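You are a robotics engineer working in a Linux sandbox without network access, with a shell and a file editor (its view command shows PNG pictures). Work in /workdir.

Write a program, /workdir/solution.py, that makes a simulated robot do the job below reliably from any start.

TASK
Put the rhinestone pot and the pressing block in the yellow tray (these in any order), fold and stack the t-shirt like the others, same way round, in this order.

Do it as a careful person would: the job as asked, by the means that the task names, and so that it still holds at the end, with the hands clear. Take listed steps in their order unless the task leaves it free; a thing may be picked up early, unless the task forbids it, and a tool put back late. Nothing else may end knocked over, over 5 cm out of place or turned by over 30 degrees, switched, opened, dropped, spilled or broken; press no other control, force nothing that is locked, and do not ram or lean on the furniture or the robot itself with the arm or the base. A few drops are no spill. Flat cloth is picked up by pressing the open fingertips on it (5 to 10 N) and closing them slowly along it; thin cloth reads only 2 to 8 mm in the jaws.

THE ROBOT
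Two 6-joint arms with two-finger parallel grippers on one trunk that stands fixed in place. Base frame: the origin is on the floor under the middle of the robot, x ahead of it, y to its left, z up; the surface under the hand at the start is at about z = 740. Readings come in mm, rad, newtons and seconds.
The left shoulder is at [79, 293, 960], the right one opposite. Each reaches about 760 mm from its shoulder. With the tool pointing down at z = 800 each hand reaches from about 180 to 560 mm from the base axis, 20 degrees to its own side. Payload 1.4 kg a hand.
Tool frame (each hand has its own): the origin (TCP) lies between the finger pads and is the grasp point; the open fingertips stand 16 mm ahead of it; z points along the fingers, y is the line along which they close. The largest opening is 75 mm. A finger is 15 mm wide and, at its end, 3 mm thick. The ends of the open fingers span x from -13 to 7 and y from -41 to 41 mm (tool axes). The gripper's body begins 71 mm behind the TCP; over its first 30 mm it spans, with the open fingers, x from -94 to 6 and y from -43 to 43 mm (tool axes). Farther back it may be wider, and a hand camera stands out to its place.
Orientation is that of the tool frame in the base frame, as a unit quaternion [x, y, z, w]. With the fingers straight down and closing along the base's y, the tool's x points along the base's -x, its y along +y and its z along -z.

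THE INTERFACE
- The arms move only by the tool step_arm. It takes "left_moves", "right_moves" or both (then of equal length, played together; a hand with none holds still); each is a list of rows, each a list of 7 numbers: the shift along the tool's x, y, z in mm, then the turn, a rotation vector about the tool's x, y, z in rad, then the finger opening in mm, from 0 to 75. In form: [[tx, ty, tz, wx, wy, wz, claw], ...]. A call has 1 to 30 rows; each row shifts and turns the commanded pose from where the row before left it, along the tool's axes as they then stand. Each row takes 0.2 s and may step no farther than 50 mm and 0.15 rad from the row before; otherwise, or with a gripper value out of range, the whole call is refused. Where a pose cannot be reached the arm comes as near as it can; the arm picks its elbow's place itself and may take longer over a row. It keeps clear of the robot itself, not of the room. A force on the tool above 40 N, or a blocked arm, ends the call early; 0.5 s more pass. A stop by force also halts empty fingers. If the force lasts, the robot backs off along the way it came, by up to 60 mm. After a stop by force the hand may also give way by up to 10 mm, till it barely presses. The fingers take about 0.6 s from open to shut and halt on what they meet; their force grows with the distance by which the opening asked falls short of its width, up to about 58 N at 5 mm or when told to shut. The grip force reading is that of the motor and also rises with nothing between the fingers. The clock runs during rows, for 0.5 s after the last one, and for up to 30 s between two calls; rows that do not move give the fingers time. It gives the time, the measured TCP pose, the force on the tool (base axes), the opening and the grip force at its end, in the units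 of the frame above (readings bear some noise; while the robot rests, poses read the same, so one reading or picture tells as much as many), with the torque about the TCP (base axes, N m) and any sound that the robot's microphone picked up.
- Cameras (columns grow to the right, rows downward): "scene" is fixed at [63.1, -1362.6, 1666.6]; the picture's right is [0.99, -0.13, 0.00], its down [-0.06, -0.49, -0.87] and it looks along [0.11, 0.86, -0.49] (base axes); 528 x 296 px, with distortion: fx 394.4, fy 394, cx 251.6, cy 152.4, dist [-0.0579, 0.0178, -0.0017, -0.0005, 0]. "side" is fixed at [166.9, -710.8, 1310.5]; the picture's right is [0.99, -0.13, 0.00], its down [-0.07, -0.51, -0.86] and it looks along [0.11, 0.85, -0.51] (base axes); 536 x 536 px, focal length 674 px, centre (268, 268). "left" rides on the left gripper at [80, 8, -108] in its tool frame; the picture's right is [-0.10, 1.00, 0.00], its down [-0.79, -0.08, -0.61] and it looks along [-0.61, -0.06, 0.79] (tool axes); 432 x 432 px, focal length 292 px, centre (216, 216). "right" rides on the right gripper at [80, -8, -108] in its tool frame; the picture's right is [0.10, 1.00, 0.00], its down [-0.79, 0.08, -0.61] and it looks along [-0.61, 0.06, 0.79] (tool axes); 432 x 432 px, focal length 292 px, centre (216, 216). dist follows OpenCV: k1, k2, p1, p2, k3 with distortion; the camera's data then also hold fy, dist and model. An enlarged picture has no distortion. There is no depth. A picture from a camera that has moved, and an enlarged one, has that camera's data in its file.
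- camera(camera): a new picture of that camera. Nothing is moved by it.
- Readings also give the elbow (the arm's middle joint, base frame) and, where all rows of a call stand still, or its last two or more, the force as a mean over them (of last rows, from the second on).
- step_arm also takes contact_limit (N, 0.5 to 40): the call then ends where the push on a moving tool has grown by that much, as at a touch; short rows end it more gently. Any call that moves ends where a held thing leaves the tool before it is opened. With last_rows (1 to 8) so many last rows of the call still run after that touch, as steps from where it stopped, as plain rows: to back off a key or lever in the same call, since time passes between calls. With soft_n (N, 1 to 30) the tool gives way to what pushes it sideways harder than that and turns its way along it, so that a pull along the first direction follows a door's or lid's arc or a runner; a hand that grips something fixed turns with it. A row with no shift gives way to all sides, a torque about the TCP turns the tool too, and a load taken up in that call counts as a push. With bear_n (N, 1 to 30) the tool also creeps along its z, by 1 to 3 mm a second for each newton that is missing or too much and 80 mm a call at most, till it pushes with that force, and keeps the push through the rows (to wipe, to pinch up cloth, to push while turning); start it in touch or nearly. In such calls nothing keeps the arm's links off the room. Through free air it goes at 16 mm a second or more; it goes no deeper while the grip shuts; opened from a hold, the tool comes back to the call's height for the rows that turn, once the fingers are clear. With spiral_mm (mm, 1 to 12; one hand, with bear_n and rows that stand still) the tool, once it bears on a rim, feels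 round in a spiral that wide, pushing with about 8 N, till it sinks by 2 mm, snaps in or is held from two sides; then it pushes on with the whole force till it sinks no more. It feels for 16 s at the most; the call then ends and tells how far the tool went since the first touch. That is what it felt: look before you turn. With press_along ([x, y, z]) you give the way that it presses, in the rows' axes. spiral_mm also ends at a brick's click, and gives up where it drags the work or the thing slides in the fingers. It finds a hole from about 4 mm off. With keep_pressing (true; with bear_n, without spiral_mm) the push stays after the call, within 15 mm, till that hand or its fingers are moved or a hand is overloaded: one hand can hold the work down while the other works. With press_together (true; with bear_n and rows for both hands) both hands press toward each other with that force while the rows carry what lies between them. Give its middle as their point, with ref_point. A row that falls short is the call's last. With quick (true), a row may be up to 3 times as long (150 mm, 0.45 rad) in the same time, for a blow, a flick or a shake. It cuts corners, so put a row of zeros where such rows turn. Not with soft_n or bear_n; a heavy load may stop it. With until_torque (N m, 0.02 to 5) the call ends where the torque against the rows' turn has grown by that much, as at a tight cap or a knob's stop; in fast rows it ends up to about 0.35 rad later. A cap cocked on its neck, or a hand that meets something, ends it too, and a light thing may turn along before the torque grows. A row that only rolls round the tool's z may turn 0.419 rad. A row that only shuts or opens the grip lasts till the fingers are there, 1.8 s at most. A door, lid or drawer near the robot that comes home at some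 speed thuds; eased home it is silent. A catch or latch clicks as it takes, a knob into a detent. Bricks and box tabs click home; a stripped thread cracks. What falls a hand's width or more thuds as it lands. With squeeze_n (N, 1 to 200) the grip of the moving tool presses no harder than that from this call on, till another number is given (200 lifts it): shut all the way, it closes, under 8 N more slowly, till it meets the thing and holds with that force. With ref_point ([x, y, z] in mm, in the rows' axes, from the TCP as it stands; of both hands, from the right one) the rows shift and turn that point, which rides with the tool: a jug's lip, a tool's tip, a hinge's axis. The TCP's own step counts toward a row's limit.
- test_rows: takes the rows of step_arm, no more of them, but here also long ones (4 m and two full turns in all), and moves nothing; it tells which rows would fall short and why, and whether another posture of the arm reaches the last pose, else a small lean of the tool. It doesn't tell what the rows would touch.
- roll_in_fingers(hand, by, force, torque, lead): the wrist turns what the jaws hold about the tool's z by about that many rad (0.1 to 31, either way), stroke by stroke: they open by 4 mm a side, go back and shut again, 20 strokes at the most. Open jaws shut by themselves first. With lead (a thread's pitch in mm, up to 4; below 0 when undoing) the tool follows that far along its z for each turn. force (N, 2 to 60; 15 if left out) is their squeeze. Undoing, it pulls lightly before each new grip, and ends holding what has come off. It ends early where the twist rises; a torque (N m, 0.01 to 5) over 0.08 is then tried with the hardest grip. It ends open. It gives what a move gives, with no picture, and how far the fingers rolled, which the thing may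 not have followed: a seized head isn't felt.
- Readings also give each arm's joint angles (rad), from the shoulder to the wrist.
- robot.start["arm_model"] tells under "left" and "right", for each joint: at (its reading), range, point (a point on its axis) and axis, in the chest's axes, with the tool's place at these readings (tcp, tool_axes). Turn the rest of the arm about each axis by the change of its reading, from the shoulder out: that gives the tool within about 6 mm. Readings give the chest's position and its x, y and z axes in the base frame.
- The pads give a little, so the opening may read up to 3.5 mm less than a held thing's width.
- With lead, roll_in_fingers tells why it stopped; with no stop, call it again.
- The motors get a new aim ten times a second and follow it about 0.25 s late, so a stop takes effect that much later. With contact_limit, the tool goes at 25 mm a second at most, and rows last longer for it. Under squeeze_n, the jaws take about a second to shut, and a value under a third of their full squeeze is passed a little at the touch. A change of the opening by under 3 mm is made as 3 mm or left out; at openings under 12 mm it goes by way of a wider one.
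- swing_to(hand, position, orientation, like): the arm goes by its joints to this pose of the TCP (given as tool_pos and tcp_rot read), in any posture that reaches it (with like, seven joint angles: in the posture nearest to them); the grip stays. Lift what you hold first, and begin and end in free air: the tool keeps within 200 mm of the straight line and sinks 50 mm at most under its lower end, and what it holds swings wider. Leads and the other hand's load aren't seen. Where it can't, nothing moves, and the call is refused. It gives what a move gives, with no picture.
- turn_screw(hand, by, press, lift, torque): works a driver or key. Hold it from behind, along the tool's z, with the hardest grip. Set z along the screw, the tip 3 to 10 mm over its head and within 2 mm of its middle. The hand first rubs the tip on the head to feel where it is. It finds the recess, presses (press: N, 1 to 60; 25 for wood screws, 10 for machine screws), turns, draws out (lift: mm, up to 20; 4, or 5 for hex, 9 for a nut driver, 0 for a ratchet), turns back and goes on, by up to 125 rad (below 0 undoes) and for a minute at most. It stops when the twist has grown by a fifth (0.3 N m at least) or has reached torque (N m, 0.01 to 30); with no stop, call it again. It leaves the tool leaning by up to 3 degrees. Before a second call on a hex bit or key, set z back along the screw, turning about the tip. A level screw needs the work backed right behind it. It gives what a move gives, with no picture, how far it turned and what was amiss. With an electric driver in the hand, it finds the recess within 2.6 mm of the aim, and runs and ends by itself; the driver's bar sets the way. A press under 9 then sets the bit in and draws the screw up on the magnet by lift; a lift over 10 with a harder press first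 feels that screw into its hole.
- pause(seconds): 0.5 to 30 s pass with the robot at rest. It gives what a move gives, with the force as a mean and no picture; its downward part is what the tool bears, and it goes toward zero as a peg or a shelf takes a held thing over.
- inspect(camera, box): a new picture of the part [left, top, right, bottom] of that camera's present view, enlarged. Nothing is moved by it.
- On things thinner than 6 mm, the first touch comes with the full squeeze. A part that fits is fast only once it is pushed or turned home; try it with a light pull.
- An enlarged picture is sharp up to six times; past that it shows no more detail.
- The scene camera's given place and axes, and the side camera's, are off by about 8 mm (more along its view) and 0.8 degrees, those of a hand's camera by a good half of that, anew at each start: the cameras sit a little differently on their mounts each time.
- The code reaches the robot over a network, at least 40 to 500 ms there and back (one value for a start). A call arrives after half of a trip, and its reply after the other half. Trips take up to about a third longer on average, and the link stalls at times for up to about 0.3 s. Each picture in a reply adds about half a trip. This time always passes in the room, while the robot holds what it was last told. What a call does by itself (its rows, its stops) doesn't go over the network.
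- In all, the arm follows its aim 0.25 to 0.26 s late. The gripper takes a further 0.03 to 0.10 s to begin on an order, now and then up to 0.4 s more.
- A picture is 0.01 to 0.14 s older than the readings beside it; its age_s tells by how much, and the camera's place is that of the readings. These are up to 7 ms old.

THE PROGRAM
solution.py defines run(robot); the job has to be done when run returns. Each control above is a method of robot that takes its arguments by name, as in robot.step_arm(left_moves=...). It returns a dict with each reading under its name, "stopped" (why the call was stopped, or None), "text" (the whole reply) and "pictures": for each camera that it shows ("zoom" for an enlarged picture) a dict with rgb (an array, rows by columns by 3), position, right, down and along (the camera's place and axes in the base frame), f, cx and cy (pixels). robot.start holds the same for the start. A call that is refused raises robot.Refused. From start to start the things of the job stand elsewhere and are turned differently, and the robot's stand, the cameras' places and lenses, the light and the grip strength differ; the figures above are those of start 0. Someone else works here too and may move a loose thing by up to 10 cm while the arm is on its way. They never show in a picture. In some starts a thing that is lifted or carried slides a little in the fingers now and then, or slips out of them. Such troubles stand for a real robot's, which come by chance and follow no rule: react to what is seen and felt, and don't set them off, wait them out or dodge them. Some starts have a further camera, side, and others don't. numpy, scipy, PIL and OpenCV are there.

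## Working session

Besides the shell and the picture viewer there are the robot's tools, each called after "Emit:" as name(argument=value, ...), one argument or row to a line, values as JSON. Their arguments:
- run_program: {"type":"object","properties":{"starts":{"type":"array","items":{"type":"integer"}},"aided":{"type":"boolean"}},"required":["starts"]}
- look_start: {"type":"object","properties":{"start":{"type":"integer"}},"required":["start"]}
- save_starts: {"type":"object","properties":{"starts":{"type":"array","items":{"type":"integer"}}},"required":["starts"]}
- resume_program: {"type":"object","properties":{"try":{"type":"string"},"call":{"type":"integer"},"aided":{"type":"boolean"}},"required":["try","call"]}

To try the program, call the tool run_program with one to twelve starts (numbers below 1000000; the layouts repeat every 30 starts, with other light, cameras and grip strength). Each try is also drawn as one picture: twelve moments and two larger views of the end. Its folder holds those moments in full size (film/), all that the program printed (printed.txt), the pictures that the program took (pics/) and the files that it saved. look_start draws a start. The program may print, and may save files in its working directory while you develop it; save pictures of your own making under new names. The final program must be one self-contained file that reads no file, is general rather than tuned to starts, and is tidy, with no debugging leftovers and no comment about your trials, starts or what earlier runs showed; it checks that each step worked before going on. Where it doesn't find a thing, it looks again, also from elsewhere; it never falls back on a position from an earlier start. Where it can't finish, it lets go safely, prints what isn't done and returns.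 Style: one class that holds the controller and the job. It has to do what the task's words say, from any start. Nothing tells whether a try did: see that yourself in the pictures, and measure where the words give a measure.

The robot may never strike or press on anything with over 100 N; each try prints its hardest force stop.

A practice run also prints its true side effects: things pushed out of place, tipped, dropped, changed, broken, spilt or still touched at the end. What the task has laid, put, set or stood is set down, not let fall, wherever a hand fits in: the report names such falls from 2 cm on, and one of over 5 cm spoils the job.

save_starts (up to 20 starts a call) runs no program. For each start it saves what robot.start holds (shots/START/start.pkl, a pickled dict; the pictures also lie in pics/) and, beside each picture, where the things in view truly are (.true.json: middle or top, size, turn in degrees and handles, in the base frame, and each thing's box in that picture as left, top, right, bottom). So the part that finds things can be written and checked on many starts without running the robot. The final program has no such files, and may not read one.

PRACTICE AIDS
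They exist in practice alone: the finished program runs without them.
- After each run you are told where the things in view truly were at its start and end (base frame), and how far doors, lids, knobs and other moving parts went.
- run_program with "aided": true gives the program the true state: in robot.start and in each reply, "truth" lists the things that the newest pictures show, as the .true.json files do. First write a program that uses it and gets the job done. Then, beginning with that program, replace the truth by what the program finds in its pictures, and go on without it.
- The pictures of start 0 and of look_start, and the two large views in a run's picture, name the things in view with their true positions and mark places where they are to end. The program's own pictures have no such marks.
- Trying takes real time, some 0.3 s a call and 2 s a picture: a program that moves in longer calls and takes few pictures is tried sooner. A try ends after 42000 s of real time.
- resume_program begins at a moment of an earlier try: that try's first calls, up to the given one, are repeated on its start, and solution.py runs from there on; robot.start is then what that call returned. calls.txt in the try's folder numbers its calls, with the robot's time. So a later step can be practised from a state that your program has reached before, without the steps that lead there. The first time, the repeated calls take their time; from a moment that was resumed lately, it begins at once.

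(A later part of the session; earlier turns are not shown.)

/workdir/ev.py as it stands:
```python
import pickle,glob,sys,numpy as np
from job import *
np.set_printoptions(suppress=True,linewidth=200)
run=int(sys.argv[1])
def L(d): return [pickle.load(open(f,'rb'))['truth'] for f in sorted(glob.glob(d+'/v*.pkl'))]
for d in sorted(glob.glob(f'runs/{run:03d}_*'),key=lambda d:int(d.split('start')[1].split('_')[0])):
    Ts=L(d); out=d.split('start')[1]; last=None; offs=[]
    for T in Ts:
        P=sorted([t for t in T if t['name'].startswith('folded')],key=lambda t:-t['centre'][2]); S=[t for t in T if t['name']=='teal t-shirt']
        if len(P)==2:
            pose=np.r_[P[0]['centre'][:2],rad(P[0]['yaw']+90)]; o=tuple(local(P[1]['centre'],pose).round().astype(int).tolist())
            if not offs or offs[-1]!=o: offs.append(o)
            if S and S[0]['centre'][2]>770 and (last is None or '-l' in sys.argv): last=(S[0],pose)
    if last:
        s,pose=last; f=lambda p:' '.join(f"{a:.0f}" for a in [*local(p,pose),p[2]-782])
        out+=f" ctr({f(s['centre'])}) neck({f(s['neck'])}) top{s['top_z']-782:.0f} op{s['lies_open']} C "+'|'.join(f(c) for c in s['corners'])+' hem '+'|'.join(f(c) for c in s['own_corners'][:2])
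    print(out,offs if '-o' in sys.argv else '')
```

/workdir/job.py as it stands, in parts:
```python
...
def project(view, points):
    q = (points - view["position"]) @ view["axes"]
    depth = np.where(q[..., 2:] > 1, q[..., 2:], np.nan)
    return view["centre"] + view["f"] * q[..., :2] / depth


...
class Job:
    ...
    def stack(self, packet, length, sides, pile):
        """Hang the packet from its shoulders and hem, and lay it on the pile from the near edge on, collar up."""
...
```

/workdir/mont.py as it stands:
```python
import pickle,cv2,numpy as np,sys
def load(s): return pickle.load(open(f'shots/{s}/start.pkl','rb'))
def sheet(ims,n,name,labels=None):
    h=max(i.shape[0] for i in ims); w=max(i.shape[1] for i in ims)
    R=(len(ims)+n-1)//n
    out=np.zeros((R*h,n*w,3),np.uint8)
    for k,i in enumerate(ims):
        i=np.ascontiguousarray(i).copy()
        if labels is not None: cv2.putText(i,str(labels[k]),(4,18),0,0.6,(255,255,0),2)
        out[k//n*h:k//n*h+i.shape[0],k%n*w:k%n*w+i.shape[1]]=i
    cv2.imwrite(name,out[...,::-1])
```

View /workdir/v.png

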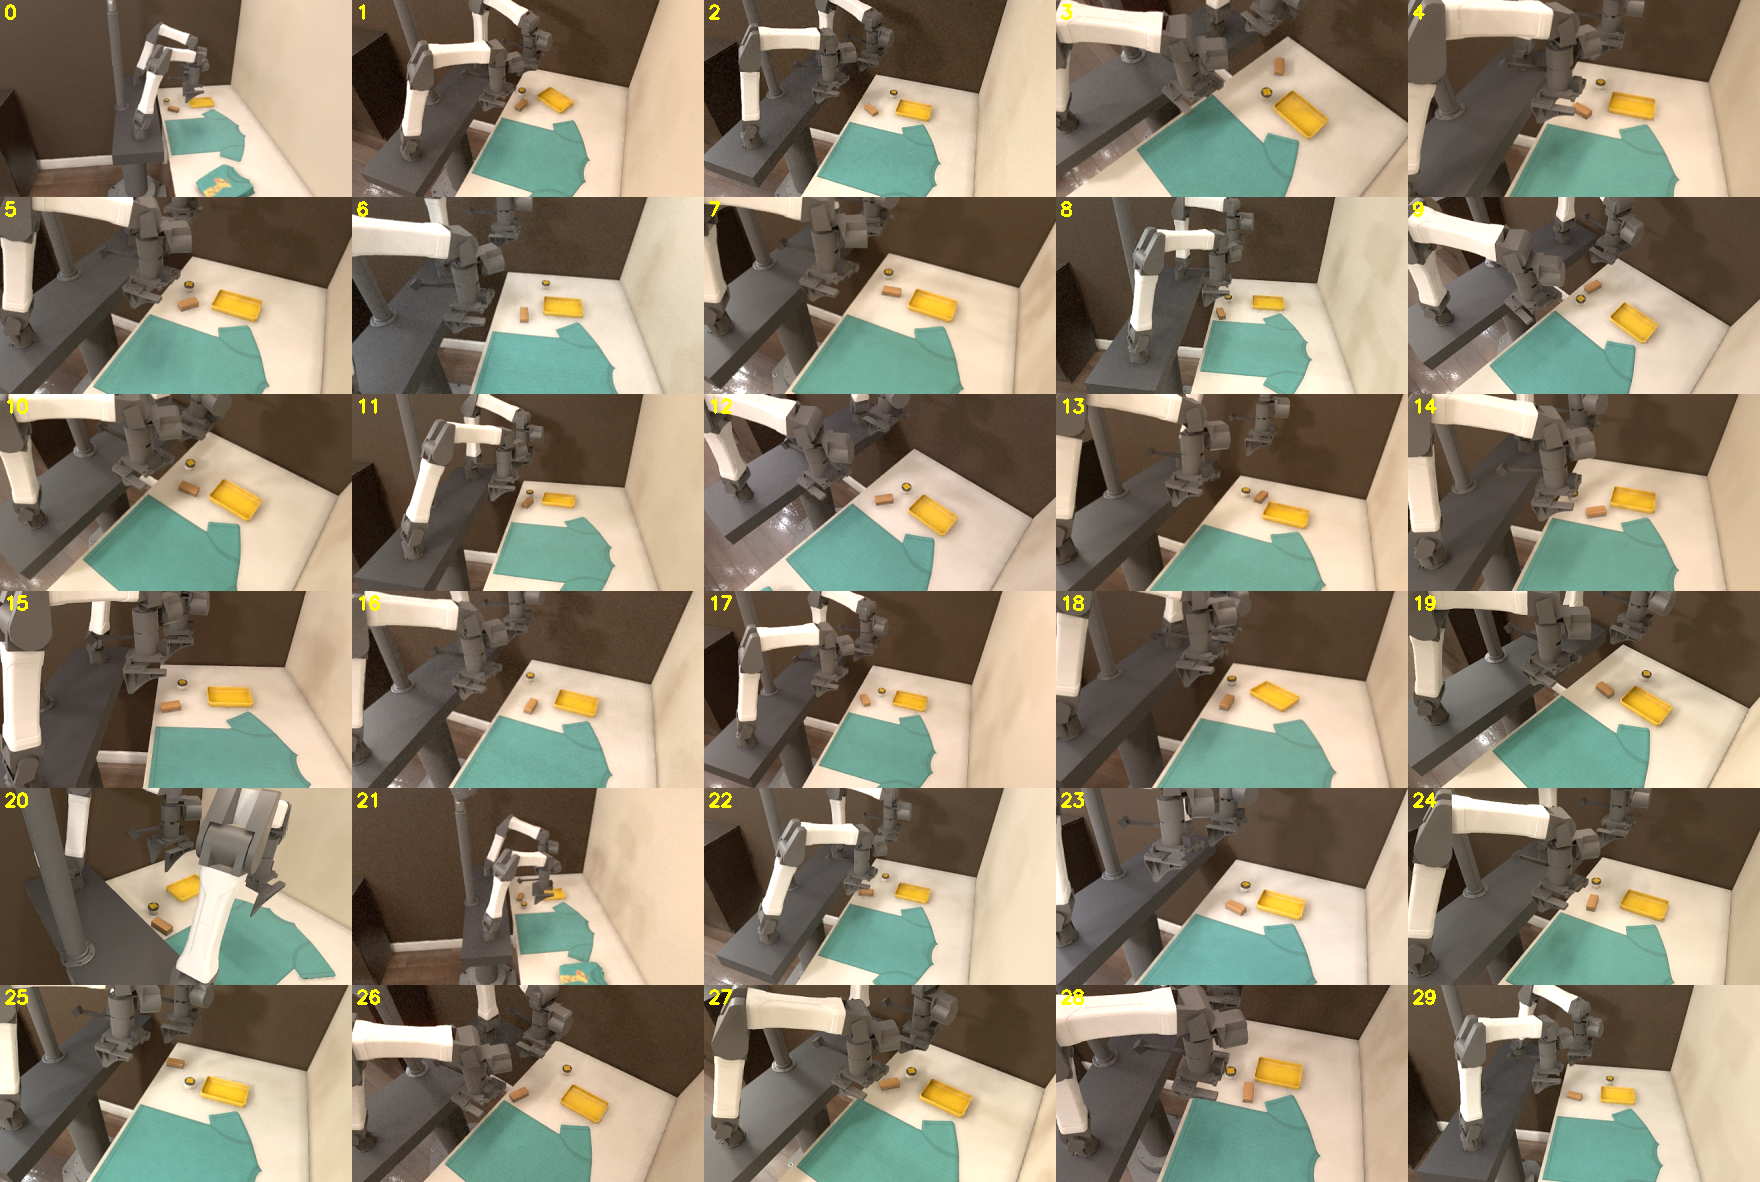

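```bash
cd /workdir && python - <<'E'
import glob,cv2,pickle,numpy as np
from job import *
from mont import sheet
ims=[];names=[]
for d,x0,cy in (('019_start33',212,-20),('019_start30',212,-170),('019_start37',312,-170)):
    vs=[pickle.load(open(f,'rb')) for f in sorted(glob.glob(f'runs/{d}/v*.pkl'))[:34]]
    X,Y=np.meshgrid(x0+np.arange(750,-100,-2.),cy+np.arange(750,-800,-2.),indexing='ij'); tot=0;cnt=1e-9
    for v in vs:
        if v['hidden'] is None: continue
        px=np.nan_to_num(project(v,np.stack([X,Y,X*0+740],-1)),nan=-9).astype(np.float32)
        w=cv2.distanceTransform(np.pad(~v['hidden'],1).astype(np.uint8),cv2.DIST_L2,3)[1:-1,1:-1]**2
        w=cv2.remap(w,px,None,cv2.INTER_LINEAR)[...,None]; tot=tot+w*cv2.remap(v['rgb'].astype(np.float32),px,None,cv2.INTER_CUBIC); cnt=cnt+w
    im=(tot/cnt).clip(0,255).astype(np.uint8)
    for u in range(0,800,100):
        for v_ in range(-700,800,100):
            cv2.circle(im,((750-v_)//2,(750-u)//2),2,(255,0,0),-1)
    for v_ in range(-700,800,200): cv2.putText(im,str(v_),((750-v_)//2-15,415),0,0.4,(255,255,0),1)
    ims.append(im); names.append(d)
sheet(ims,2,'v.png',names)
E
```

```text
(no output)
```

View /workdir/v.png

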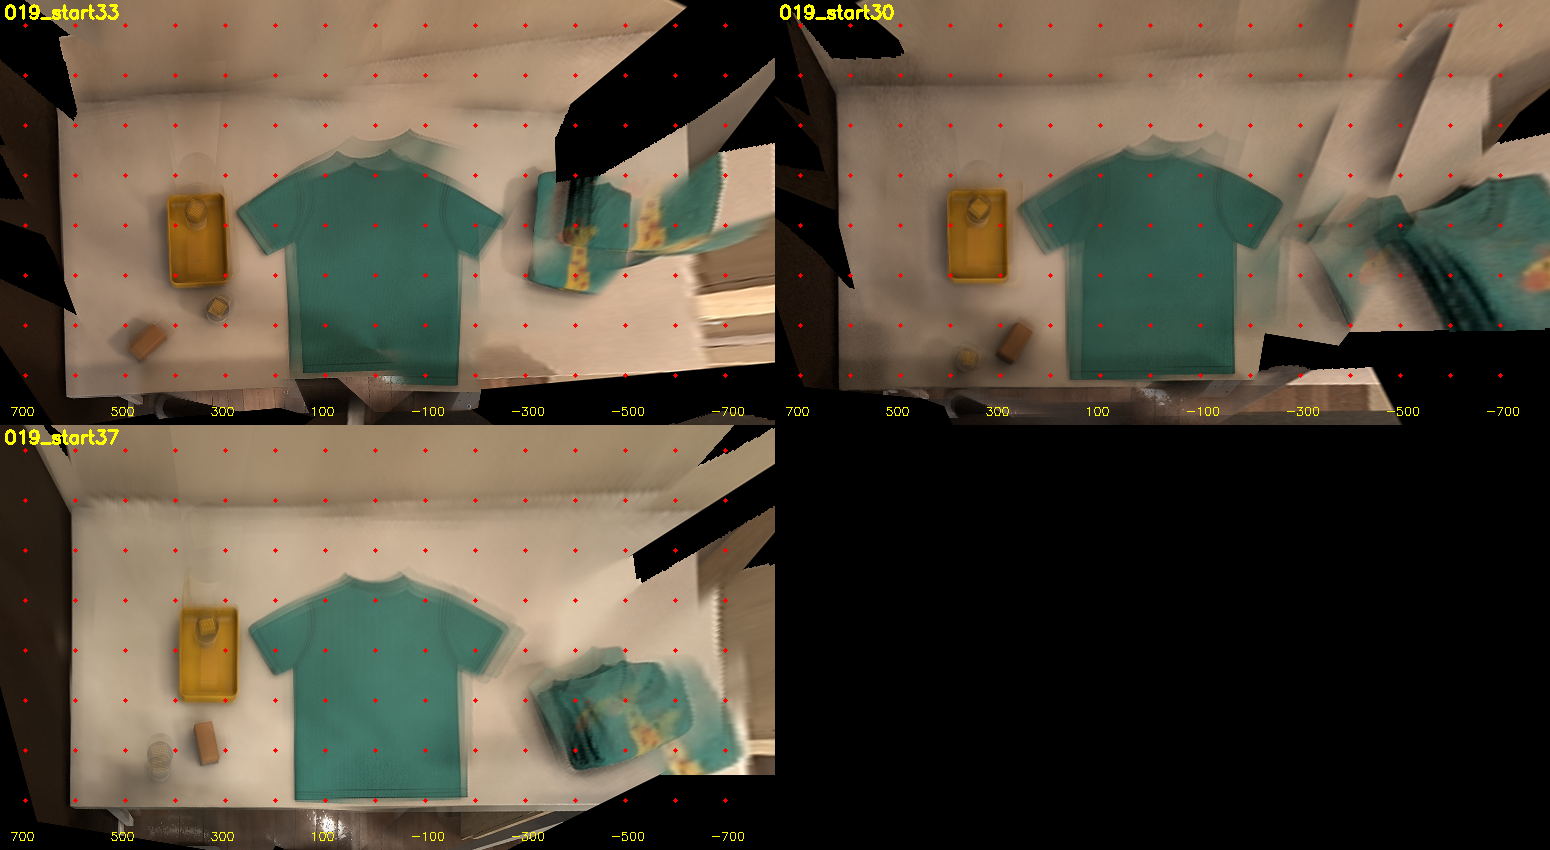

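```bash
cd /workdir && python st.py 19 330 6 'scan:1,scan:2,pack:0' 32 36 37 45 46 47 38 44; for s in 32 36 37 45 46 47 38 44; do echo == $s; grep -E "held|left \[|strip|MISSED|REFOLD|FAULT" runs/019_start$s/log.txt | head -8; done
```

```text
== 32
   MISSED ['left']
   held {'right': array([ 28., 136.]), 'left': array([316., 210.])}
   left [53. 81.] [ 2.7141e+02 -1.0800e+00  8.0000e-02]
   held {'left': array([ 36., 134.]), 'right': array([320., 223.])}
   strip [ 2.8566e+02  1.3400e+00 -1.0000e-02] 419 [[84.0, 82.0], [-84.0, -82.0]]
   MARK strip clock 299.7
== 36
   held {'right': array([ 30., 138.]), 'left': array([318., 221.])}
   left [66. 88.] [ 2.8218e+02 -7.6000e-01  1.0000e-02]
   held {'left': array([ 33., 138.]), 'right': array([319., 222.])}
   strip [ 3.0259e+02  5.7100e+00 -3.0000e-02] 422 [[77.0, 90.0], [-75.0, -92.0]]
   MARK strip clock 259.1
   MISSED ['right']
== 37
   held {'right': array([ 29., 137.]), 'left': array([321., 221.])}
   left [74. 77.] [ 2.8782e+02 -2.2880e+01  7.0000e-02]
   held {'left': array([ 35., 134.]), 'right': array([321., 224.])}
   strip [ 3.1094e+02 -1.1900e+01  1.0000e-02] 425 [[89.0, 87.0], [-86.0, -90.0]]
   MARK strip clock 259.1
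   TROUBLE ['stopped in row 2 (right hand): the held thing left the tool; the commanded pose is now the measured one']
   MISSED ['right']
== 45
   held {'right': array([ 29., 137.]), 'left': array([321., 223.])}
   left [70. 79.] [ 2.9004e+02 -7.6300e+00  5.0000e-02]
   held {'left': array([ 34., 137.]), 'right': array([320., 222.])}
   strip [ 3.0384e+02 -6.0400e+00 -5.0000e-02] 419 [[81.0, 90.0], [-81.0, -90.0]]
   MARK strip clock 246.1
   MISSED ['right']
== 46
   held {'right': array([ 31., 139.]), 'left': array([322., 223.])}
   left [59. 71.] [ 2.907e+02 -8.010e+00  7.000e-02]
   held {'left': array([ 35., 135.]), 'right': array([321., 224.])}
   strip [ 3.0989e+02  9.2500e+00 -8.0000e-02] 419 [[80.0, 83.0], [-77.0, -86.0]]
   MARK strip clock 255.2
   MISSED ['right']
== 47
   held {'right': array([ 28., 136.]), 'left': array([320., 222.])}
   left [55. 93.] [2.7906e+02 9.3300e+00 3.0000e-02]
   held {'left': array([ 36., 136.]), 'right': array([316., 222.])}
   strip [ 2.9128e+02  6.6100e+00 -2.0000e-02] 426 [[77.0, 88.0], [-80.0, -85.0]]
   MARK strip clock 245.2
== 38
   held {'right': array([ 30., 135.]), 'left': array([321., 223.])}
   left [76. 72.] [ 2.4314e+02  1.9880e+01 -4.0000e-02]
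   held {'left': array([ 33., 136.]), 'right': array([321., 224.])}
   strip [ 2.4532e+02  1.2160e+01 -9.0000e-02] 425 [[85.0, 80.0], [-85.0, -81.0]]
   MARK strip clock 245.1
== 44
   held {'right': array([ 31., 134.]), 'left': array([322., 223.])}
   left [82. 91.] [ 2.4887e+02  1.7570e+01 -5.0000e-02]
   held {'left': array([ 33., 135.]), 'right': array([320., 222.])}
   strip [ 2.5432e+02 -1.8500e+00  6.0000e-02] 422 [[89.0, 83.0], [-92.0, -81.0]]
   MARK strip clock 278.7
```

View /workdir/v.png

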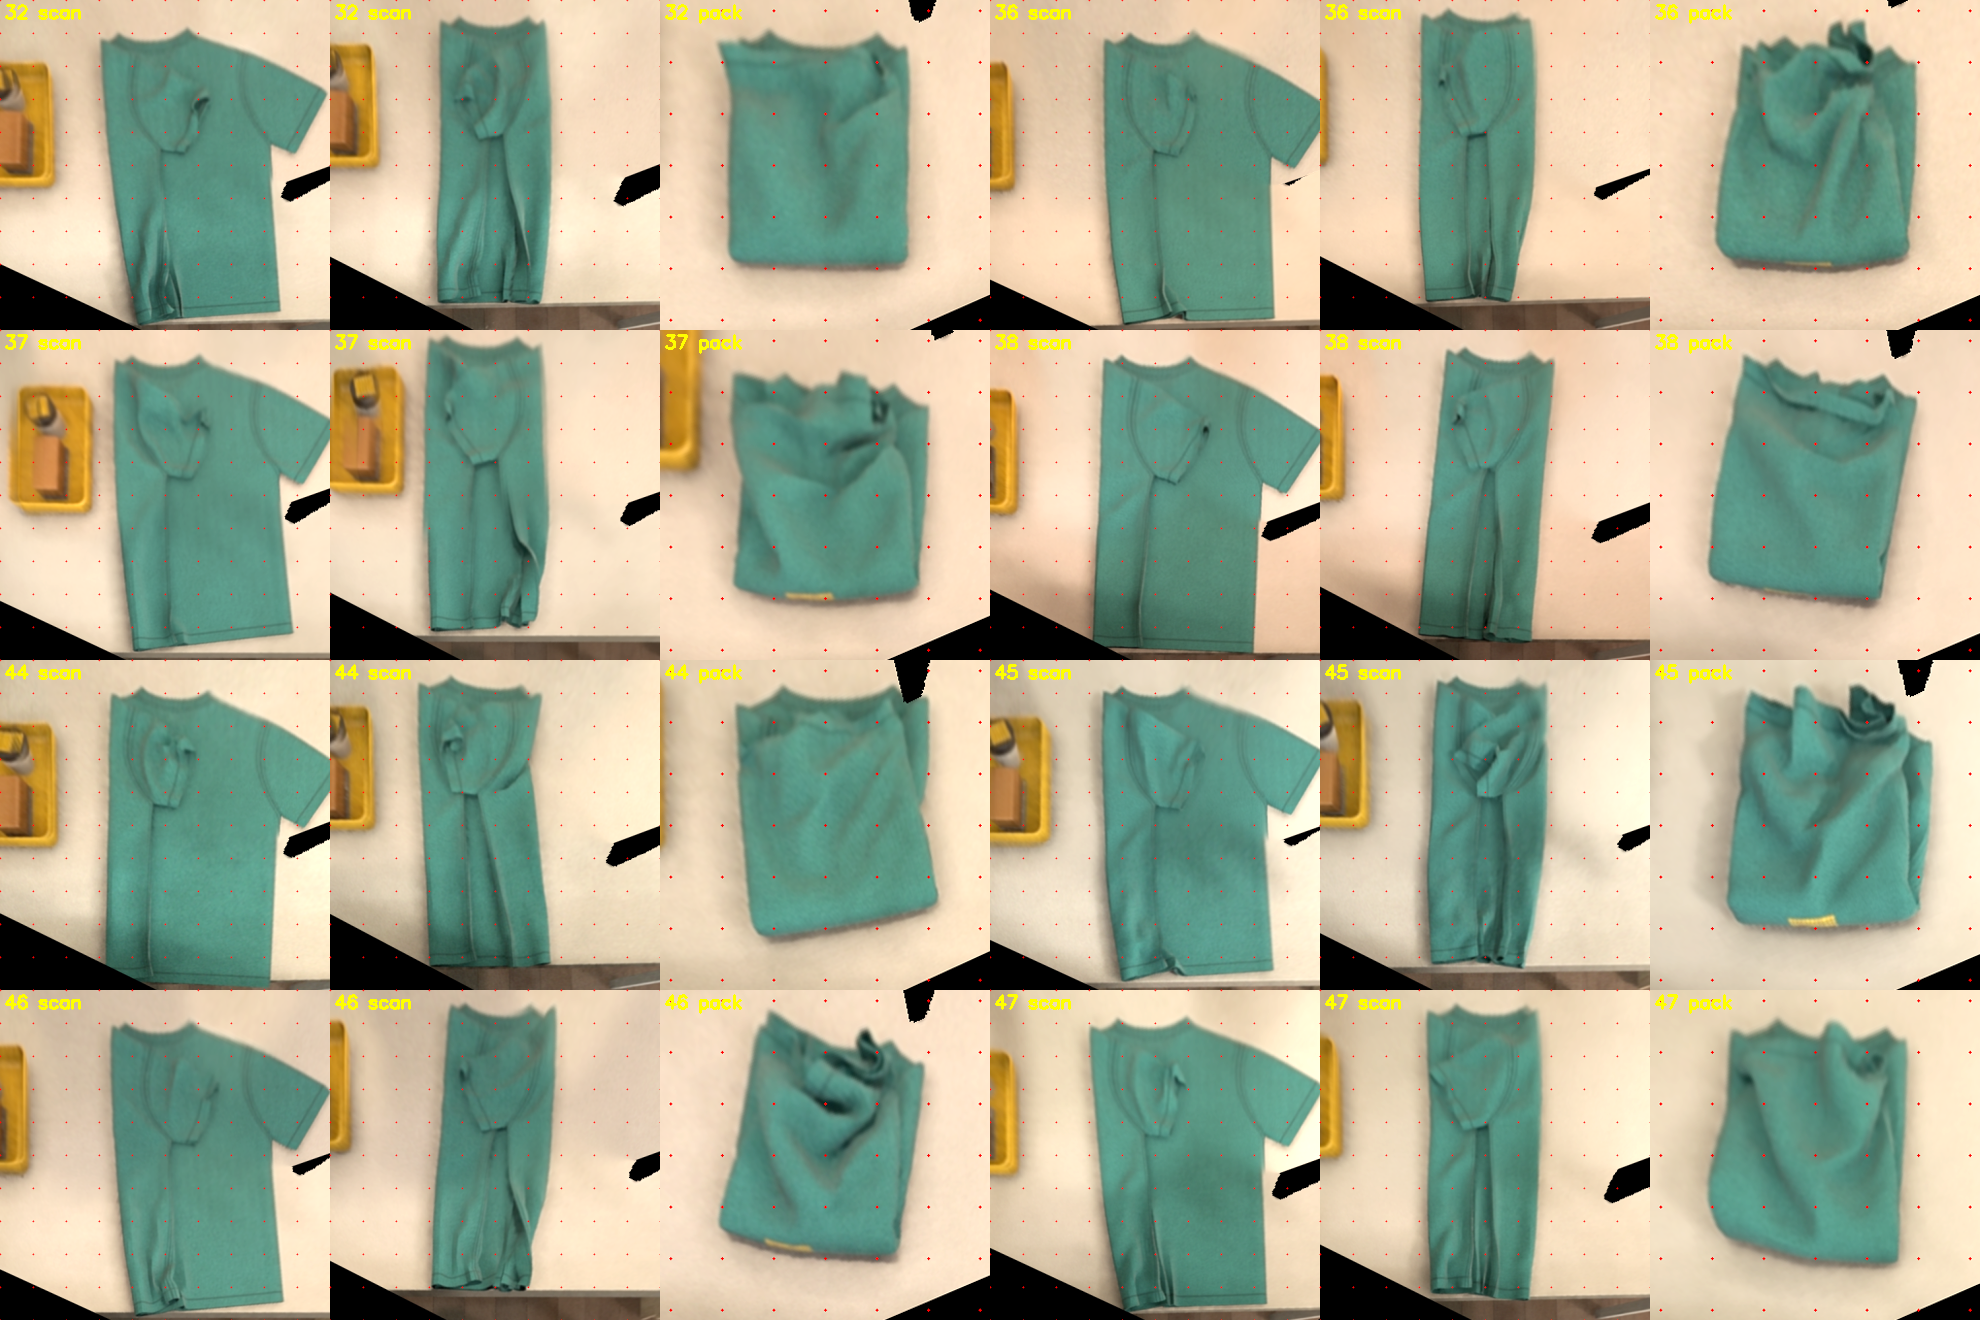

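```bash
cd /workdir && cat c4.py; python c4.py 19; grep -n -A42 "MARK stowed" runs/019_start36/log.txt | cut -c1-150
```

```text
import glob,pickle,sys,numpy as np
np.set_printoptions(suppress=True)
run=int(sys.argv[1])
for d in sorted(glob.glob(f'runs/{run:03d}_*'),key=lambda d:int(d.split('start')[1])):
    fs=sorted(glob.glob(d+'/t*_scan.png'))[1:] or glob.glob(d+'/t*_one.png')+glob.glob(d+'/t*_two.png'); out=d.split('start')[1]
    t0=[t for f in sorted(glob.glob(d+'/v*.pkl'))[:2] for t in pickle.load(open(f,'rb'))['truth'] if t['name']=='teal t-shirt'][0]
    for f in fs:
        i=int(f.split('/t')[1].split('_')[0]); t=[t for t in pickle.load(open(glob.glob(f'{d}/v{i-1:02d}*')[0],'rb'))['truth'] if t['name']=='teal t-shirt'][0]
        c=np.array(t['own_corners']); n=np.array(t['neck'])
        out+=f" | dx neck {n[0]-t0['neck'][0]:.0f} hem {c[0,0]-t0['own_corners'][0][0]:.0f},{c[1,0]-t0['own_corners'][0][0]:.0f} y neck {n[1]:.0f} hem {c[0,1]-n[1]:.0f},{c[1,1]-n[1]:.0f} slv {c[2,1]-n[1]:.0f},{c[3,1]-n[1]:.0f}"
    print(out)
30 | dx neck -10 hem 10,5 y neck 24 hem -200,-35 slv -92,-258 | dx neck -13 hem -4,2 y neck 4 hem -44,-10 slv -83,33 | dx neck 36 hem 51,51 y neck 22 hem -98,-44 slv -95,23
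32 | dx neck -21 hem -2,-7 y neck 16 hem -191,-8 slv -78,-256 | dx neck -26 hem -17,-6 y neck -6 hem -43,33 slv -68,33
33
36 | dx neck -22 hem -12,-6 y neck -11 hem -163,2 slv -41,-249 | dx neck -23 hem -13,-8 y neck -18 hem -6,21 slv -41,53
37 | dx neck -18 hem 14,-7 y neck 6 hem -197,-14 slv -56,-253 | dx neck -17 hem -3,-8 y neck 2 hem -71,15 slv -48,43
38 | dx neck -14 hem -15,-8 y neck 9 hem -157,19 slv -80,-251 | dx neck -25 hem -13,-14 y neck -15 hem 4,44 slv -61,49
41 | dx neck -18 hem -13,-1 y neck -5 hem -160,-12 slv -42,-250 | dx neck -23 hem -17,-4 y neck -25 hem 6,39 slv -32,56
44 | dx neck -19 hem -26,-8 y neck -15 hem -141,42 slv -15,-248 | dx neck -29 hem -21,-11 y neck -4 hem -34,21 slv -12,33
45 | dx neck -19 hem 0,-4 y neck 7 hem -185,-13 slv -70,-252 | dx neck -26 hem -14,-8 y neck -16 hem -20,17 slv -70,27
46 | dx neck -26 hem 0,-6 y neck 21 hem -195,-19 slv -83,-253 | dx neck -31 hem -23,-8 y neck -6 hem -41,27 slv -74,43
47 | dx neck -20 hem -8,-4 y neck 11 hem -174,-6 slv -41,-253 | dx neck -25 hem -18,-5 y neck -10 hem -1,36 slv -40,78
50 | dx neck -9 hem 15,-1 y neck 28 hem -204,-30 slv -85,-258 | dx neck -14 hem 2,-6 y neck 4 hem -22,4 slv -67,29 | dx neck 44 hem 62,51 y neck 23 hem -75,-43 slv -76,21
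84:   MARK stowed clock 144.3
85-[197s c148.3] peek l p[2.720e+02 1.000e+00 1.033e+03] err[-1 -2 -1] ypr[-22  15  -6] F[ 0.9 -1.4  1.1] w74.6 g0.0
86-[200s c151.2] park l p[259 347 944] err[-1 -3 -1] ypr[ 1 -1  0] F[ 0.3 -0.1  0.5] w74.6 g0.0
87-[203s c154.4] peek r p[ 400 -108 1051] err[-1  4  1] ypr[11 24  5] F[-1.8 -0.8 -1.3] w75.0 g0.1
88-   TRUTH [543.0, -70.0, 742.0] neck [746.0, -70.0, 742.0] top 748.0 open 1.0
89-[206s c157.4] park r p[ 259 -448  942] err[-1  2 -3] ypr[-1  0  0] F[ 0.7 -0.6  0.1] w75.0 g0.1
90-[211s c162.7] pinch l p[634 180 812] err[-4 -1  3] ypr[ 1 25  0] F[-3   0.3  0.5] w38.8 g0.1
91-[211s c162.7] pinch r p[344  86 810] err[-5 -2  5] ypr[ 2 -1  1] F[-2.2 -1.8  0.1] w40.0 g0.0
92-[221s c164.3] pinch l p[633 179 757] err[-5 -1  1] ypr[ 1 24  1] F[-1.8  0.7  0.5] w38.8 g0.0
93-[221s c164.3] pinch r p[345  91 757] err[-4  3  5] ypr[ 1 -1  1] F[-0.8 -0.9  0.5] w40.0 g0.0
94-[267s c166.0] pinch l p[631 179 744] err[-7 -1 -3] ypr[ 1 24  1] F[0.6 0.5 9.9] w38.8 g0.0
95-[267s c166.0] pinch r p[344  91 749] err[-5  2  7] ypr[ 1 -1  1] F[-0.3 -0.4  7.7] w40.0 g0.1
96-[479s c172.2] pinch l p[634 175 743] err[-4 -5 -3] ypr[ 1 25  0] F[ 0.5 -0.4  7.8] w1.7 g51.0
97-[479s c172.2] pinch r p[343  87 748] err[-6 -2  6] ypr[ 1 -1  0] F[ 0.6 -0.4 10 ] w3.2 g50.8
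98-[530s c173.8] pinch l p[635 177 755] err[-3 -4 -5] ypr[ 1 25  1] F[-1.2  0.1 -0.1] w1.7 g50.4
99-[530s c173.8] pinch r p[346  89 756] err[-4  1  0] ypr[ 1 -1  0] F[-0.4 -1.8 -0.5] w3.1 g51.1
100-   held {'right': array([ 30., 138.]), 'left': array([318., 221.])}
101-[585s c175.8] turn_over r p[346  41 823] err[-2  2 -3] ypr[ 1 -1  0] F[1.7 2.6 0.3] w3.1 g50.6
102-[585s c175.8] turn_over l p[635  93 870] err[ 1 -4 -6] ypr[ 0 33 -3] F[ 2.1  0.3 -0.2] w1.7 g50.6
103-[644s c177.8] turn_over r p[345 118 834] err[-1  4  7] ypr[1 2 4] F[-0.1 -0.6  0.6] w3.1 g51.3
104-[644s c177.8] turn_over l p[633 184 867] err[  0  -1 -10] ypr[ 1 27  0] F[ 0.9 -0.7 -0.6] w1.7 g50.6
105-[680s c179.2] turn_over r p[344 110 796] err[-3  2 14] ypr[1 1 2] F[0.5 0.2 0.8] w3.1 g51.0
106-[680s c179.2] turn_over l p[628 122 848] err[-7 -1 -4] ypr[ 0 28 -2] F[ 1  -0.7  0.2] w1.7 g50.9
107-[775s c182.3] turn_over r p[343  55 751] err[-4 -2 -2] ypr[ 0  5 32] F[1.1 0.2 0.6] w3.1 g50.9
108-[775s c182.3] turn_over l p[637 -31 757] err[1 1 4] ypr[ -3  39 -14] F[-2.7  2.3  0.8] w1.6 g51.0
109-[801s c183.3] turn_over r p[347  62 759] err[0 5 6] ypr[ 0  6 34] F[0.9 1.2 1.2] w30.0 g0.1
110-[801s c183.3] turn_over l p[637 -34 758] err[ 0 -2  5] ypr[ -4  39 -15] F[-1.2  0.4 -0.1] w29.6 g0.1
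111-[831s c184.3] turn_over r p[345  49 759] err[-2  4 -3] ypr[ 0  6 34] F[ 0.8  1.3 -1 ] w30.1 g0.0
112-[831s c184.3] turn_over l p[640 -45 769] err[ 3 -1  6] ypr[ -4  40 -17] F[-2   2.4  0.5] w29.6 g0.0
113-[863s c185.6] turn_over r p[342  18 758] err[-5  1 -4] ypr[ 0  7 34] F[ 2   0.5 -1.2] w30.1 g0.0
114-[863s c185.6] turn_over l p[636 -75 771] err[-1 -3  9] ypr[ -6  43 -21] F[-2.8  1.2  1.3] w29.6 g0.1
115-[883s c187.2] turn_over r p[345  -5 843] err[ 2  3 -1] ypr[ 1  9 35] F[-0.6  0.2 -0.7] w30.1 g0.0
116-[883s c187.2] turn_over l p[605 -58 829] err[ -2   2 -10] ypr[ -6  42 -20] F[ 2.4 -1.7 -0.5] w29.6 g0.0
117-[883s c188.3] park r p[349  -3 904] err[6 5 4] ypr[ 2 10 36] F[-0.4  0  -0.2] w30.1 g0.1
118-[885s c191.5] park r p[ 266 -450  943] err[ 6 -0 -2] ypr[-2  1  0] F[ 0  -0.6 -1.2] w75.0 g0.0
119-[886s c192.8] park l p[611 -63 894] err[ 4 -3 -6] ypr[ -6  44 -21] F[-0.7  0.2 -0.4] w29.6 g0.1
120-[889s c196.5] park l p[262 347 946] err[ 2 -3  1] ypr[1 1 0] F[0.3 0  0.1] w74.6 g0.1
121-[891s c199.4] peek l p[ 274   64 1034] err[-2 -2  0] ypr[-19  15  -5] F[-1   1.1 -1.4] w74.6 g0.0
122-[893s c202.2] park l p[259 348 946] err[-1 -2  1] ypr[1 0 0] F[1  0.1 1 ] w74.6 g0.1
123-[896s c205.8] peek r p[ 408  -52 1050] err[-2 -2 -1] ypr[13 24  6] F[-1.7 -1.4 -1.4] w75.0 g0.0
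124-   TRUTH [526.0, -44.0, 744.0] neck [724.0, -11.0, 742.0] top 767.0 open 0.75
125-   left [66. 88.] [ 2.8218e+02 -7.6000e-01  1.0000e-02]
126-[898s c209.3] park r p[ 258 -445  946] err[-2  5  1] ypr[-1 -1  0] F[ 0.1 -0.4  0.3] w75.0 g0.1
```

```bash
cd /workdir && ls runs | grep ^018; python st.py 18 300 6 'scan:-1,pack:0,pack:-1,over:0,laid:0,stack:0' 6 14 16 9 1; python ev.py 18
```

```text
018_start0
018_start12
018_start14
018_start16
018_start19
018_start2
018_start21
018_start26
018_start3
018_start4
018_start6
018_start9
0 ctr(-9 -5 16) neck(120 -26 -6) top44 op0.29 C -97 80 9|-102 -83 15|118 -80 -19|125 66 -2 hem 44 40 1|32 -76 3 
2 ctr(-14 -3 15) neck(119 2 -1) top37 op0.32 C 115 83 1|-109 82 12|-114 -84 25|100 -96 -13 hem 68 85 2|36 -43 6 
3 ctr(-22 -2 14) neck(101 -6 1) top38 op0.31 C 91 89 10|-115 82 3|-113 -82 24|84 -113 -5 hem 51 92 4|48 -64 4 
4 ctr(-35 3 14) neck(81 -7 1) top39 op0.27 C -122 90 16|-127 -75 34|75 -85 9|81 90 2 hem 50 70 4|37 -66 1 
6 ctr(-31 -4 13) neck(92 -21 1) top40 op0.32 C 74 87 8|-124 80 32|-111 -86 31|90 -102 0 hem 9 118 -24|66 -62 9 
9 ctr(-17 -12 14) neck(97 -31 1) top35 op0.3 C -113 80 12|-120 -86 20|89 -112 4|92 78 9 hem 60 52 3|71 -77 5 
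12 ctr(-18 -5 16) neck(110 -55 1) top43 op0.29 C -101 86 11|-111 -73 28|94 -106 -20|110 65 2 hem 57 62 1|45 -58 6 
14 ctr(-25 -3 15) neck(112 -29 1) top39 op0.32 C -118 79 -2|-121 -78 23|100 -97 -10|113 73 5 hem 7 93 -37|9 -47 1 
16 ctr(-10 -9 12) neck(106 -21 1) top34 op0.31 C 92 89 8|-116 74 12|-107 -83 24|95 -109 -2 hem 62 105 -32|80 -66 4 
19 ctr(-16 -8 12) neck(105 -20 1) top38 op0.31 C 97 82 7|-115 68 15|-115 -86 17|88 -107 -8 hem 70 72 4|59 -80 4 
21 ctr(-18 -4 16) neck(100 -31 1) top38 op0.28 C 97 70 4|-111 83 18|-107 -68 24|86 -110 0 hem 47 47 4|64 -73 4 
26 ctr(-30 -9 14) neck(100 -21 1) top36 op0.31 C 90 79 7|-114 81 28|-128 -85 16|91 -100 -8 hem 31 60 4|31 -82 1 
```

View /workdir/v.png

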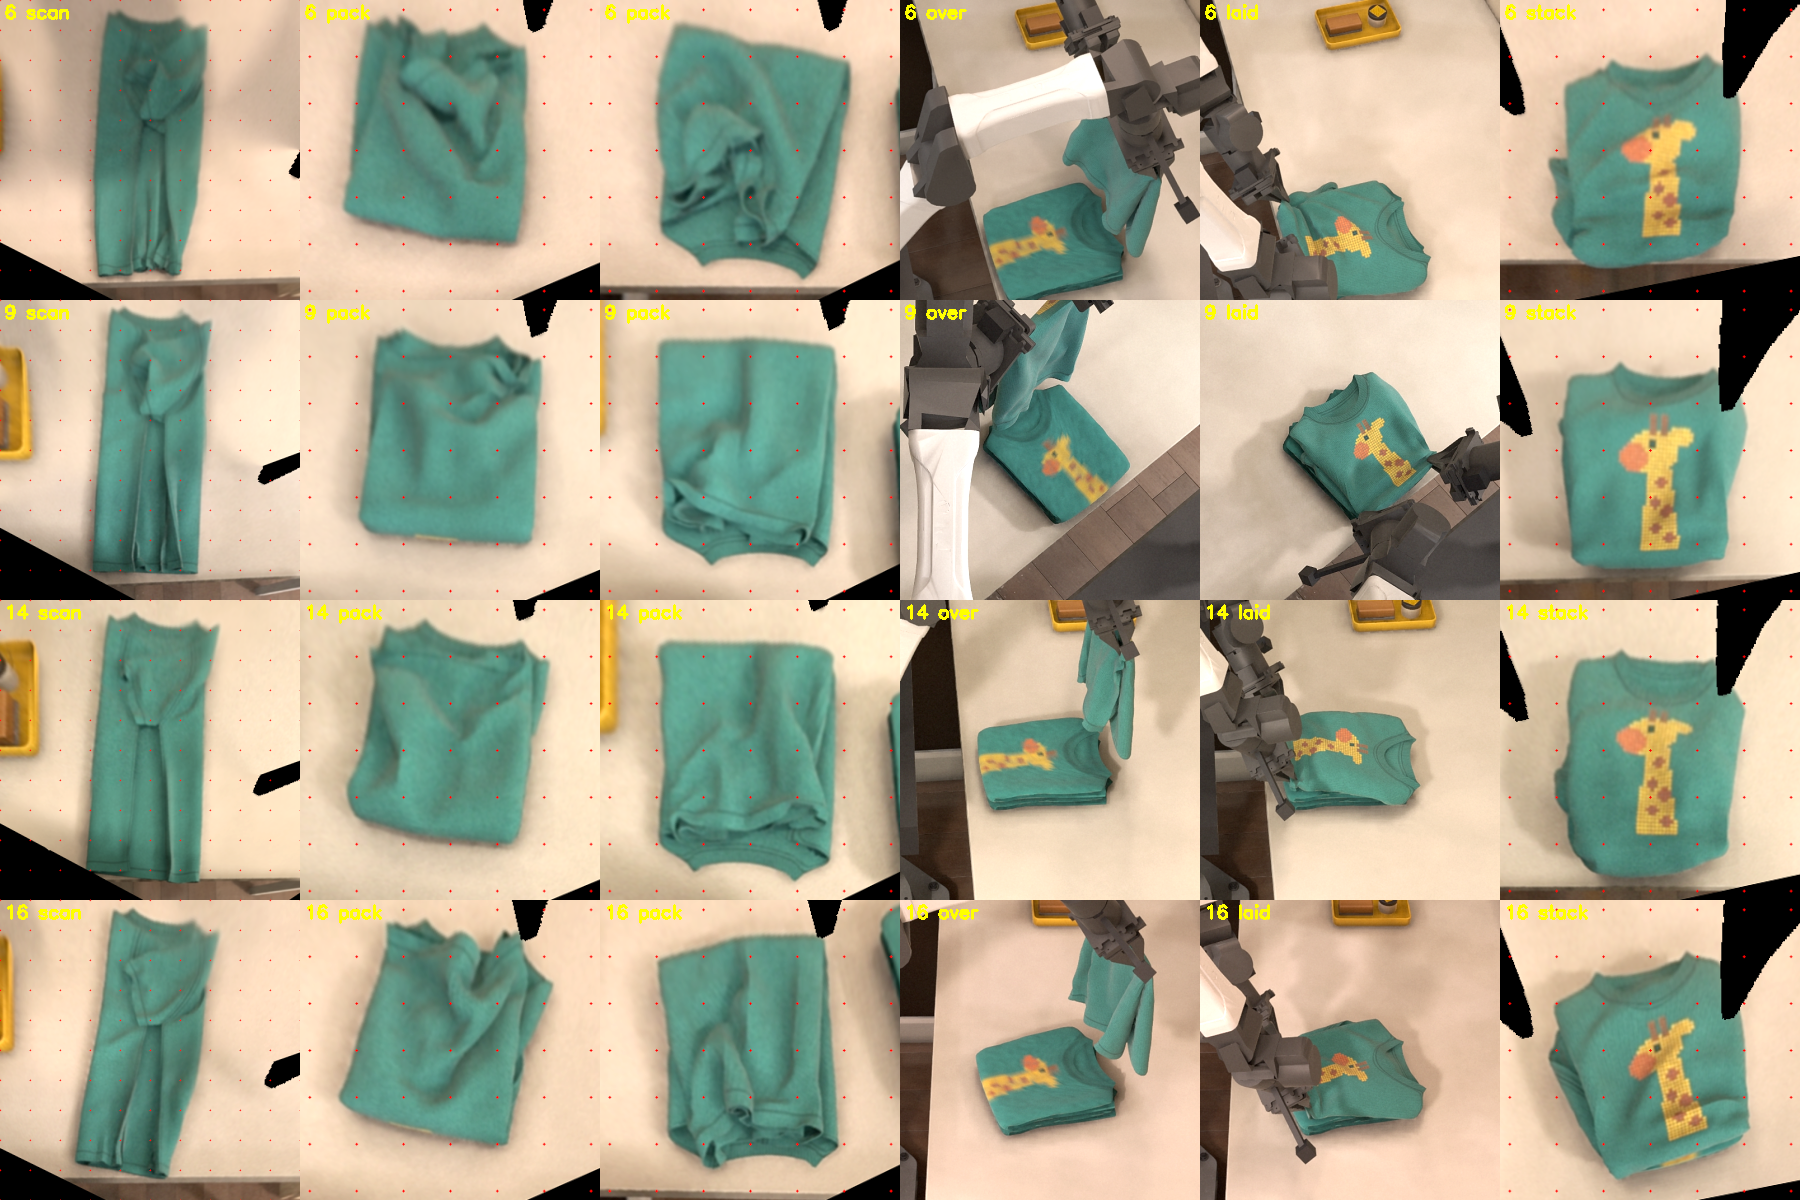

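```bash
cd /workdir && for r in $(ls runs | cut -c1-3 | sort -u); do d=$(ls -d runs/${r}_* | head -1); echo "== $r n=$(ls -d runs/${r}_* | wc -l) $(ls -d runs/${r}_* | sed 's/.*start//' | tr '\n' ' ')"; grep -hE "^\s*def " $d/solution.py | sed 's/.*def //; s/(.*//' | tr '\n' ' ' | sed 's/.*\(turn_over\|pinch\) /\1 /' | cut -c1-260; echo; done; ls runs/0{08,09,10,11,12,13}_* -d | head -30
```

```text
== 003 n=1 14 

== 004 n=1 14 
rv __init__ fk ik tool __init__ pose rows go log snap shirt run 

== 005 n=12 0 1 10 11 2 3 4 5 6 7 8 9 
rv __init__ fk ik tool __init__ pose rows go log snap shirt run both 

== 006 n=4 10 16 2 3 
rv lg __init__ fk ik tool __init__ say q pose play go travel log snap thing run 

== 007 n=4 10 2 3 7 
rot rotvec norm heading wrap tool placed local outline_points project ground tealness __init__ load_model forward solve reaches read_joints pose force resync send follow line travel look view mounted locate find_fingers cloth_edges cloth_map match calibrate un

== 008 n=10 0 10 12 20 21 3 5 6 7 9 
pinch side at run 

== 009 n=1 6 
rot rotvec norm heading wrap tool placed local outline_points project ground tealness __init__ load_model forward solve reaches read_joints pose force resync send follow line travel look view mounted locate find_fingers cloth_edges cloth_map match calibrate un

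== 010 n=6 11 12 15 2 6 7 
rot rotvec norm heading wrap tool placed local outline_points project ground tealness __init__ load_model forward solve reaches read_joints pose force resync send follow line travel look view mounted locate find_fingers cloth_edges cloth_map match calibrate un

== 011 n=12 0 1 10 13 16 19 25 26 3 4 6 7 
pinch side spot at halve spot stack lean spot variant run 

== 012 n=1 13 
pinch side spot at halve spot stack lean spot resumed pop run spot 

== 013 n=1 13 
pinch side spot at halve spot stack lean spot resumed pop leave flip spot turn pose go run 

== 014 n=1 13 
pinch side spot at halve spot stack lean spot resumed pop leave flip spot turn pose go run 

== 015 n=1 13 
pinch side spot at halve spot stack lean spot resumed pop leave flip spot turn pose go spin curtain go run 

== 016 n=1 13 
pinch side spot at halve spot stack lean spot resumed pop peek rim find_pile shove at find_packet spin stack go run 

== 017 n=12 0 1 10 13 16 19 2 20 3 5 6 7 
turn_over point arc fold_side fold_sides carry pinch_edge halve find_packet spin shove at fetch_pile stack return_pile fold_and_stack release work run ypr setup __init__ note caller send look mark logtruth shot mosaic resumed pop run 

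== 018 n=12 0 12 14 16 19 2 21 26 3 4 6 9 
turn_over point arc fold_side rub fold_sides carry pinch_edge halve find_packet spin shove at fetch_pile stack return_pile fold_and_stack release work run ypr setup __init__ note caller send look mark logtruth shot mosaic resumed pop run 

== 019 n=12 30 32 33 36 37 38 41 44 45 46 47 50 
turn_over point arc fold_side rub fold_sides carry pinch_edge unroll halve find_packet spin shove at yaw_limit fetch_pile stack return_pile fold_and_stack release work run ypr setup __init__ note caller send look mark logtruth shot mosaic resumed pop run 

runs/008_start0
runs/008_start10
runs/008_start12
runs/008_start20
runs/008_start21
runs/008_start3
runs/008_start5
runs/008_start6
runs/008_start7
runs/008_start9
runs/009_start6
runs/010_start11
runs/010_start12
runs/010_start15
runs/010_start2
runs/010_start6
runs/010_start7
runs/011_start0
runs/011_start1
runs/011_start10
runs/011_start13
runs/011_start16
runs/011_start19
runs/011_start25
runs/011_start26
runs/011_start3
runs/011_start4
runs/011_start6
runs/011_start7
runs/012_start13grep: runs/003_start14/solution.py: No such file or directory
```

```bash
cd /workdir && sed -n '/def leave/,$p' runs/014_start13/solution.py | cut -c1-220; ls runs/01[1345]_start13 | grep -v pkl | tr '\n' ' '
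```

```text
def leave(d,order):
    d.line({h:(None,None,30.0) for h in order})
    d.line({h:(d.goal(h)[0]+35*UP-45*d.goal(h)[1][:,2],None,None) for h in order},step=25)
    for h in order: d.travel({h:d.parked(h)},rest=0)
def flip(d,V):
    th=d.packet[2]; opening=50; L=V.get('L',205); half=V.get('half',92); at=placed([100,-80],d.packet)
    u=dict(left=28,right=L-35)
    d.pinch({h:(placed([u[h],half+8-opening/2],d.packet),tool(th,rad(35 if h=='left' else 15))) for h in HANDS},opening)
    R0={h:d.goal(h)[1] for h in HANDS}; r=2*half-20
    d.shot('a',at=at,r=260)
    def spot(h,t): return np.r_[placed([u[h],-half+r*np.cos(t)-12*t/np.pi],d.packet),TABLE+4+0.92*r*np.sin(t)+18*t/np.pi]
    R1=dict(left=rot(heading(th)*rad(-35))@R0['left'],right=rot(heading(th)*rad(15))@R0['right'])
    for k,ts in enumerate((np.arange(1,9)/16,np.r_[np.arange(9,17)/16,1])):
        d.follow({h:[(spot(h,np.pi*t),blend(R0[h],R1[h],t),0.0,0.0) for t in ts] for h in HANDS}); d.shot('bc'[k],at=at,r=260)
    leave(d,['left','right']); d.shot('d',at=at,r=260)
    d.scan('end',[('right',placed([100,-185],d.packet))])
def turn(d,V):
    th=d.packet[2]; opening=50; L=V.get('L',205); v=65; at=placed([50,0],d.packet)
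    lean=dict(left=15,right=35)
    d.pinch({h:(placed([opening/2-8,SIDE[h]*v],d.packet),tool(th+np.pi/2,rad(-SIDE[h]*lean[h]))) for h in HANDS},opening)
    d.shot('a',at=at,r=260)
    def pose(h,c,a,z,k): 
        tilt=dict(left=15-30*k,right=35)[h]
        return np.r_[placed([0,SIDE[h]*v],np.r_[c,a]),TABLE+z],tool(a+np.pi/2,rad(-SIDE[h]*tilt)),0.0
    def go(c,a,z,k,**o): d.line({h:pose(h,c,a,z,k) for h in HANDS},**o)
    go(placed([45,0],d.packet),th,100,0); go(placed([110,0],d.packet),th,185,0); go(placed([110,0],d.packet),th,L+35,0,rest=1)
    d.shot('b',at=at,r=260)
    c0=placed([110,0],d.packet); c1=np.array([420,90.]); ts=np.arange(1,19)/18
    d.follow({h:[(*pose(h,c0+(c1-c0)*t,th+(-np.pi/2-th)*t,L+35,t),0.0) for t in ts] for h in HANDS})
    d.shot('c',at=at,r=260); a=-np.pi/2
    go(c1+[0,-15],a,L-10,1,step=20); go(c1+[0,-130],a,115,1,step=20); go(c1+[0,-L-25],a,20,1,step=20,rest=1); d.shot('d',at=at,r=260)
    leave(d,['right','left']); d.shot('e',at=at,r=260)
    d.scan('end',[('right',c1+[0,-120])])
def run(robot):
    d=resumed(robot,f'011_start{START}'); V=pop(); d.say(os.getcwd(),V)
    globals()[V['do']](d,V)
runs/011_start13: calls.txt film film.png log.txt pics printed.txt s13_drag.png s20_hem.png s21_pull.png s22_half.png s25_edge.png s26_hang.png s27_over.png s28_lay.png s29_laid.png solution.py t12_pile.png t16_one.png t19_two.png t24_three.png t31_end.png  runs/013_start13: calls.txt film film.png log.txt pics printed.txt s01_a.png s02_b.png s03_c.png s04_d.png solution.py t06_end.png  runs/014_start13: calls.txt film film.png log.txt pics printed.txt s01_a.png s02_b.png s03_c.png s04_d.png s05_e.png solution.py t07_end.png  runs/015_start13: calls.txt film film.png log.txt pics printed.txt s01_a.png s02_b.png s03_c.png s06_d.png s07_e.png s08_f.png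 s09_g.png s10_h.png solution.py t05_spun.png t12_end.png 
```

```bash
cd /workdir && python - <<'E'
import glob,cv2,numpy as np
from mont import sheet
ims=[];names=[]
for f in ['011_start13/t24_three','013_start13/s02_b','013_start13/s03_c','013_start13/t06_end','011_start13/s26_hang','011_start13/s28_lay','011_start13/t31_end','014_start13/s03_c','014_start13/t07_end','015_start13/t05_spun','015_start13/s08_f','015_start13/t12_end']:
    im=cv2.imread(f'runs/{f}.png')[...,::-1]; k=330/max(im.shape[:2]); im=cv2.resize(im,None,fx=k,fy=k,interpolation=cv2.INTER_AREA)
    ims.append(im); names.append(f[:3]+f[11:])
sheet(ims,6,'v.png',names)
E
```

```text
(no output)
```

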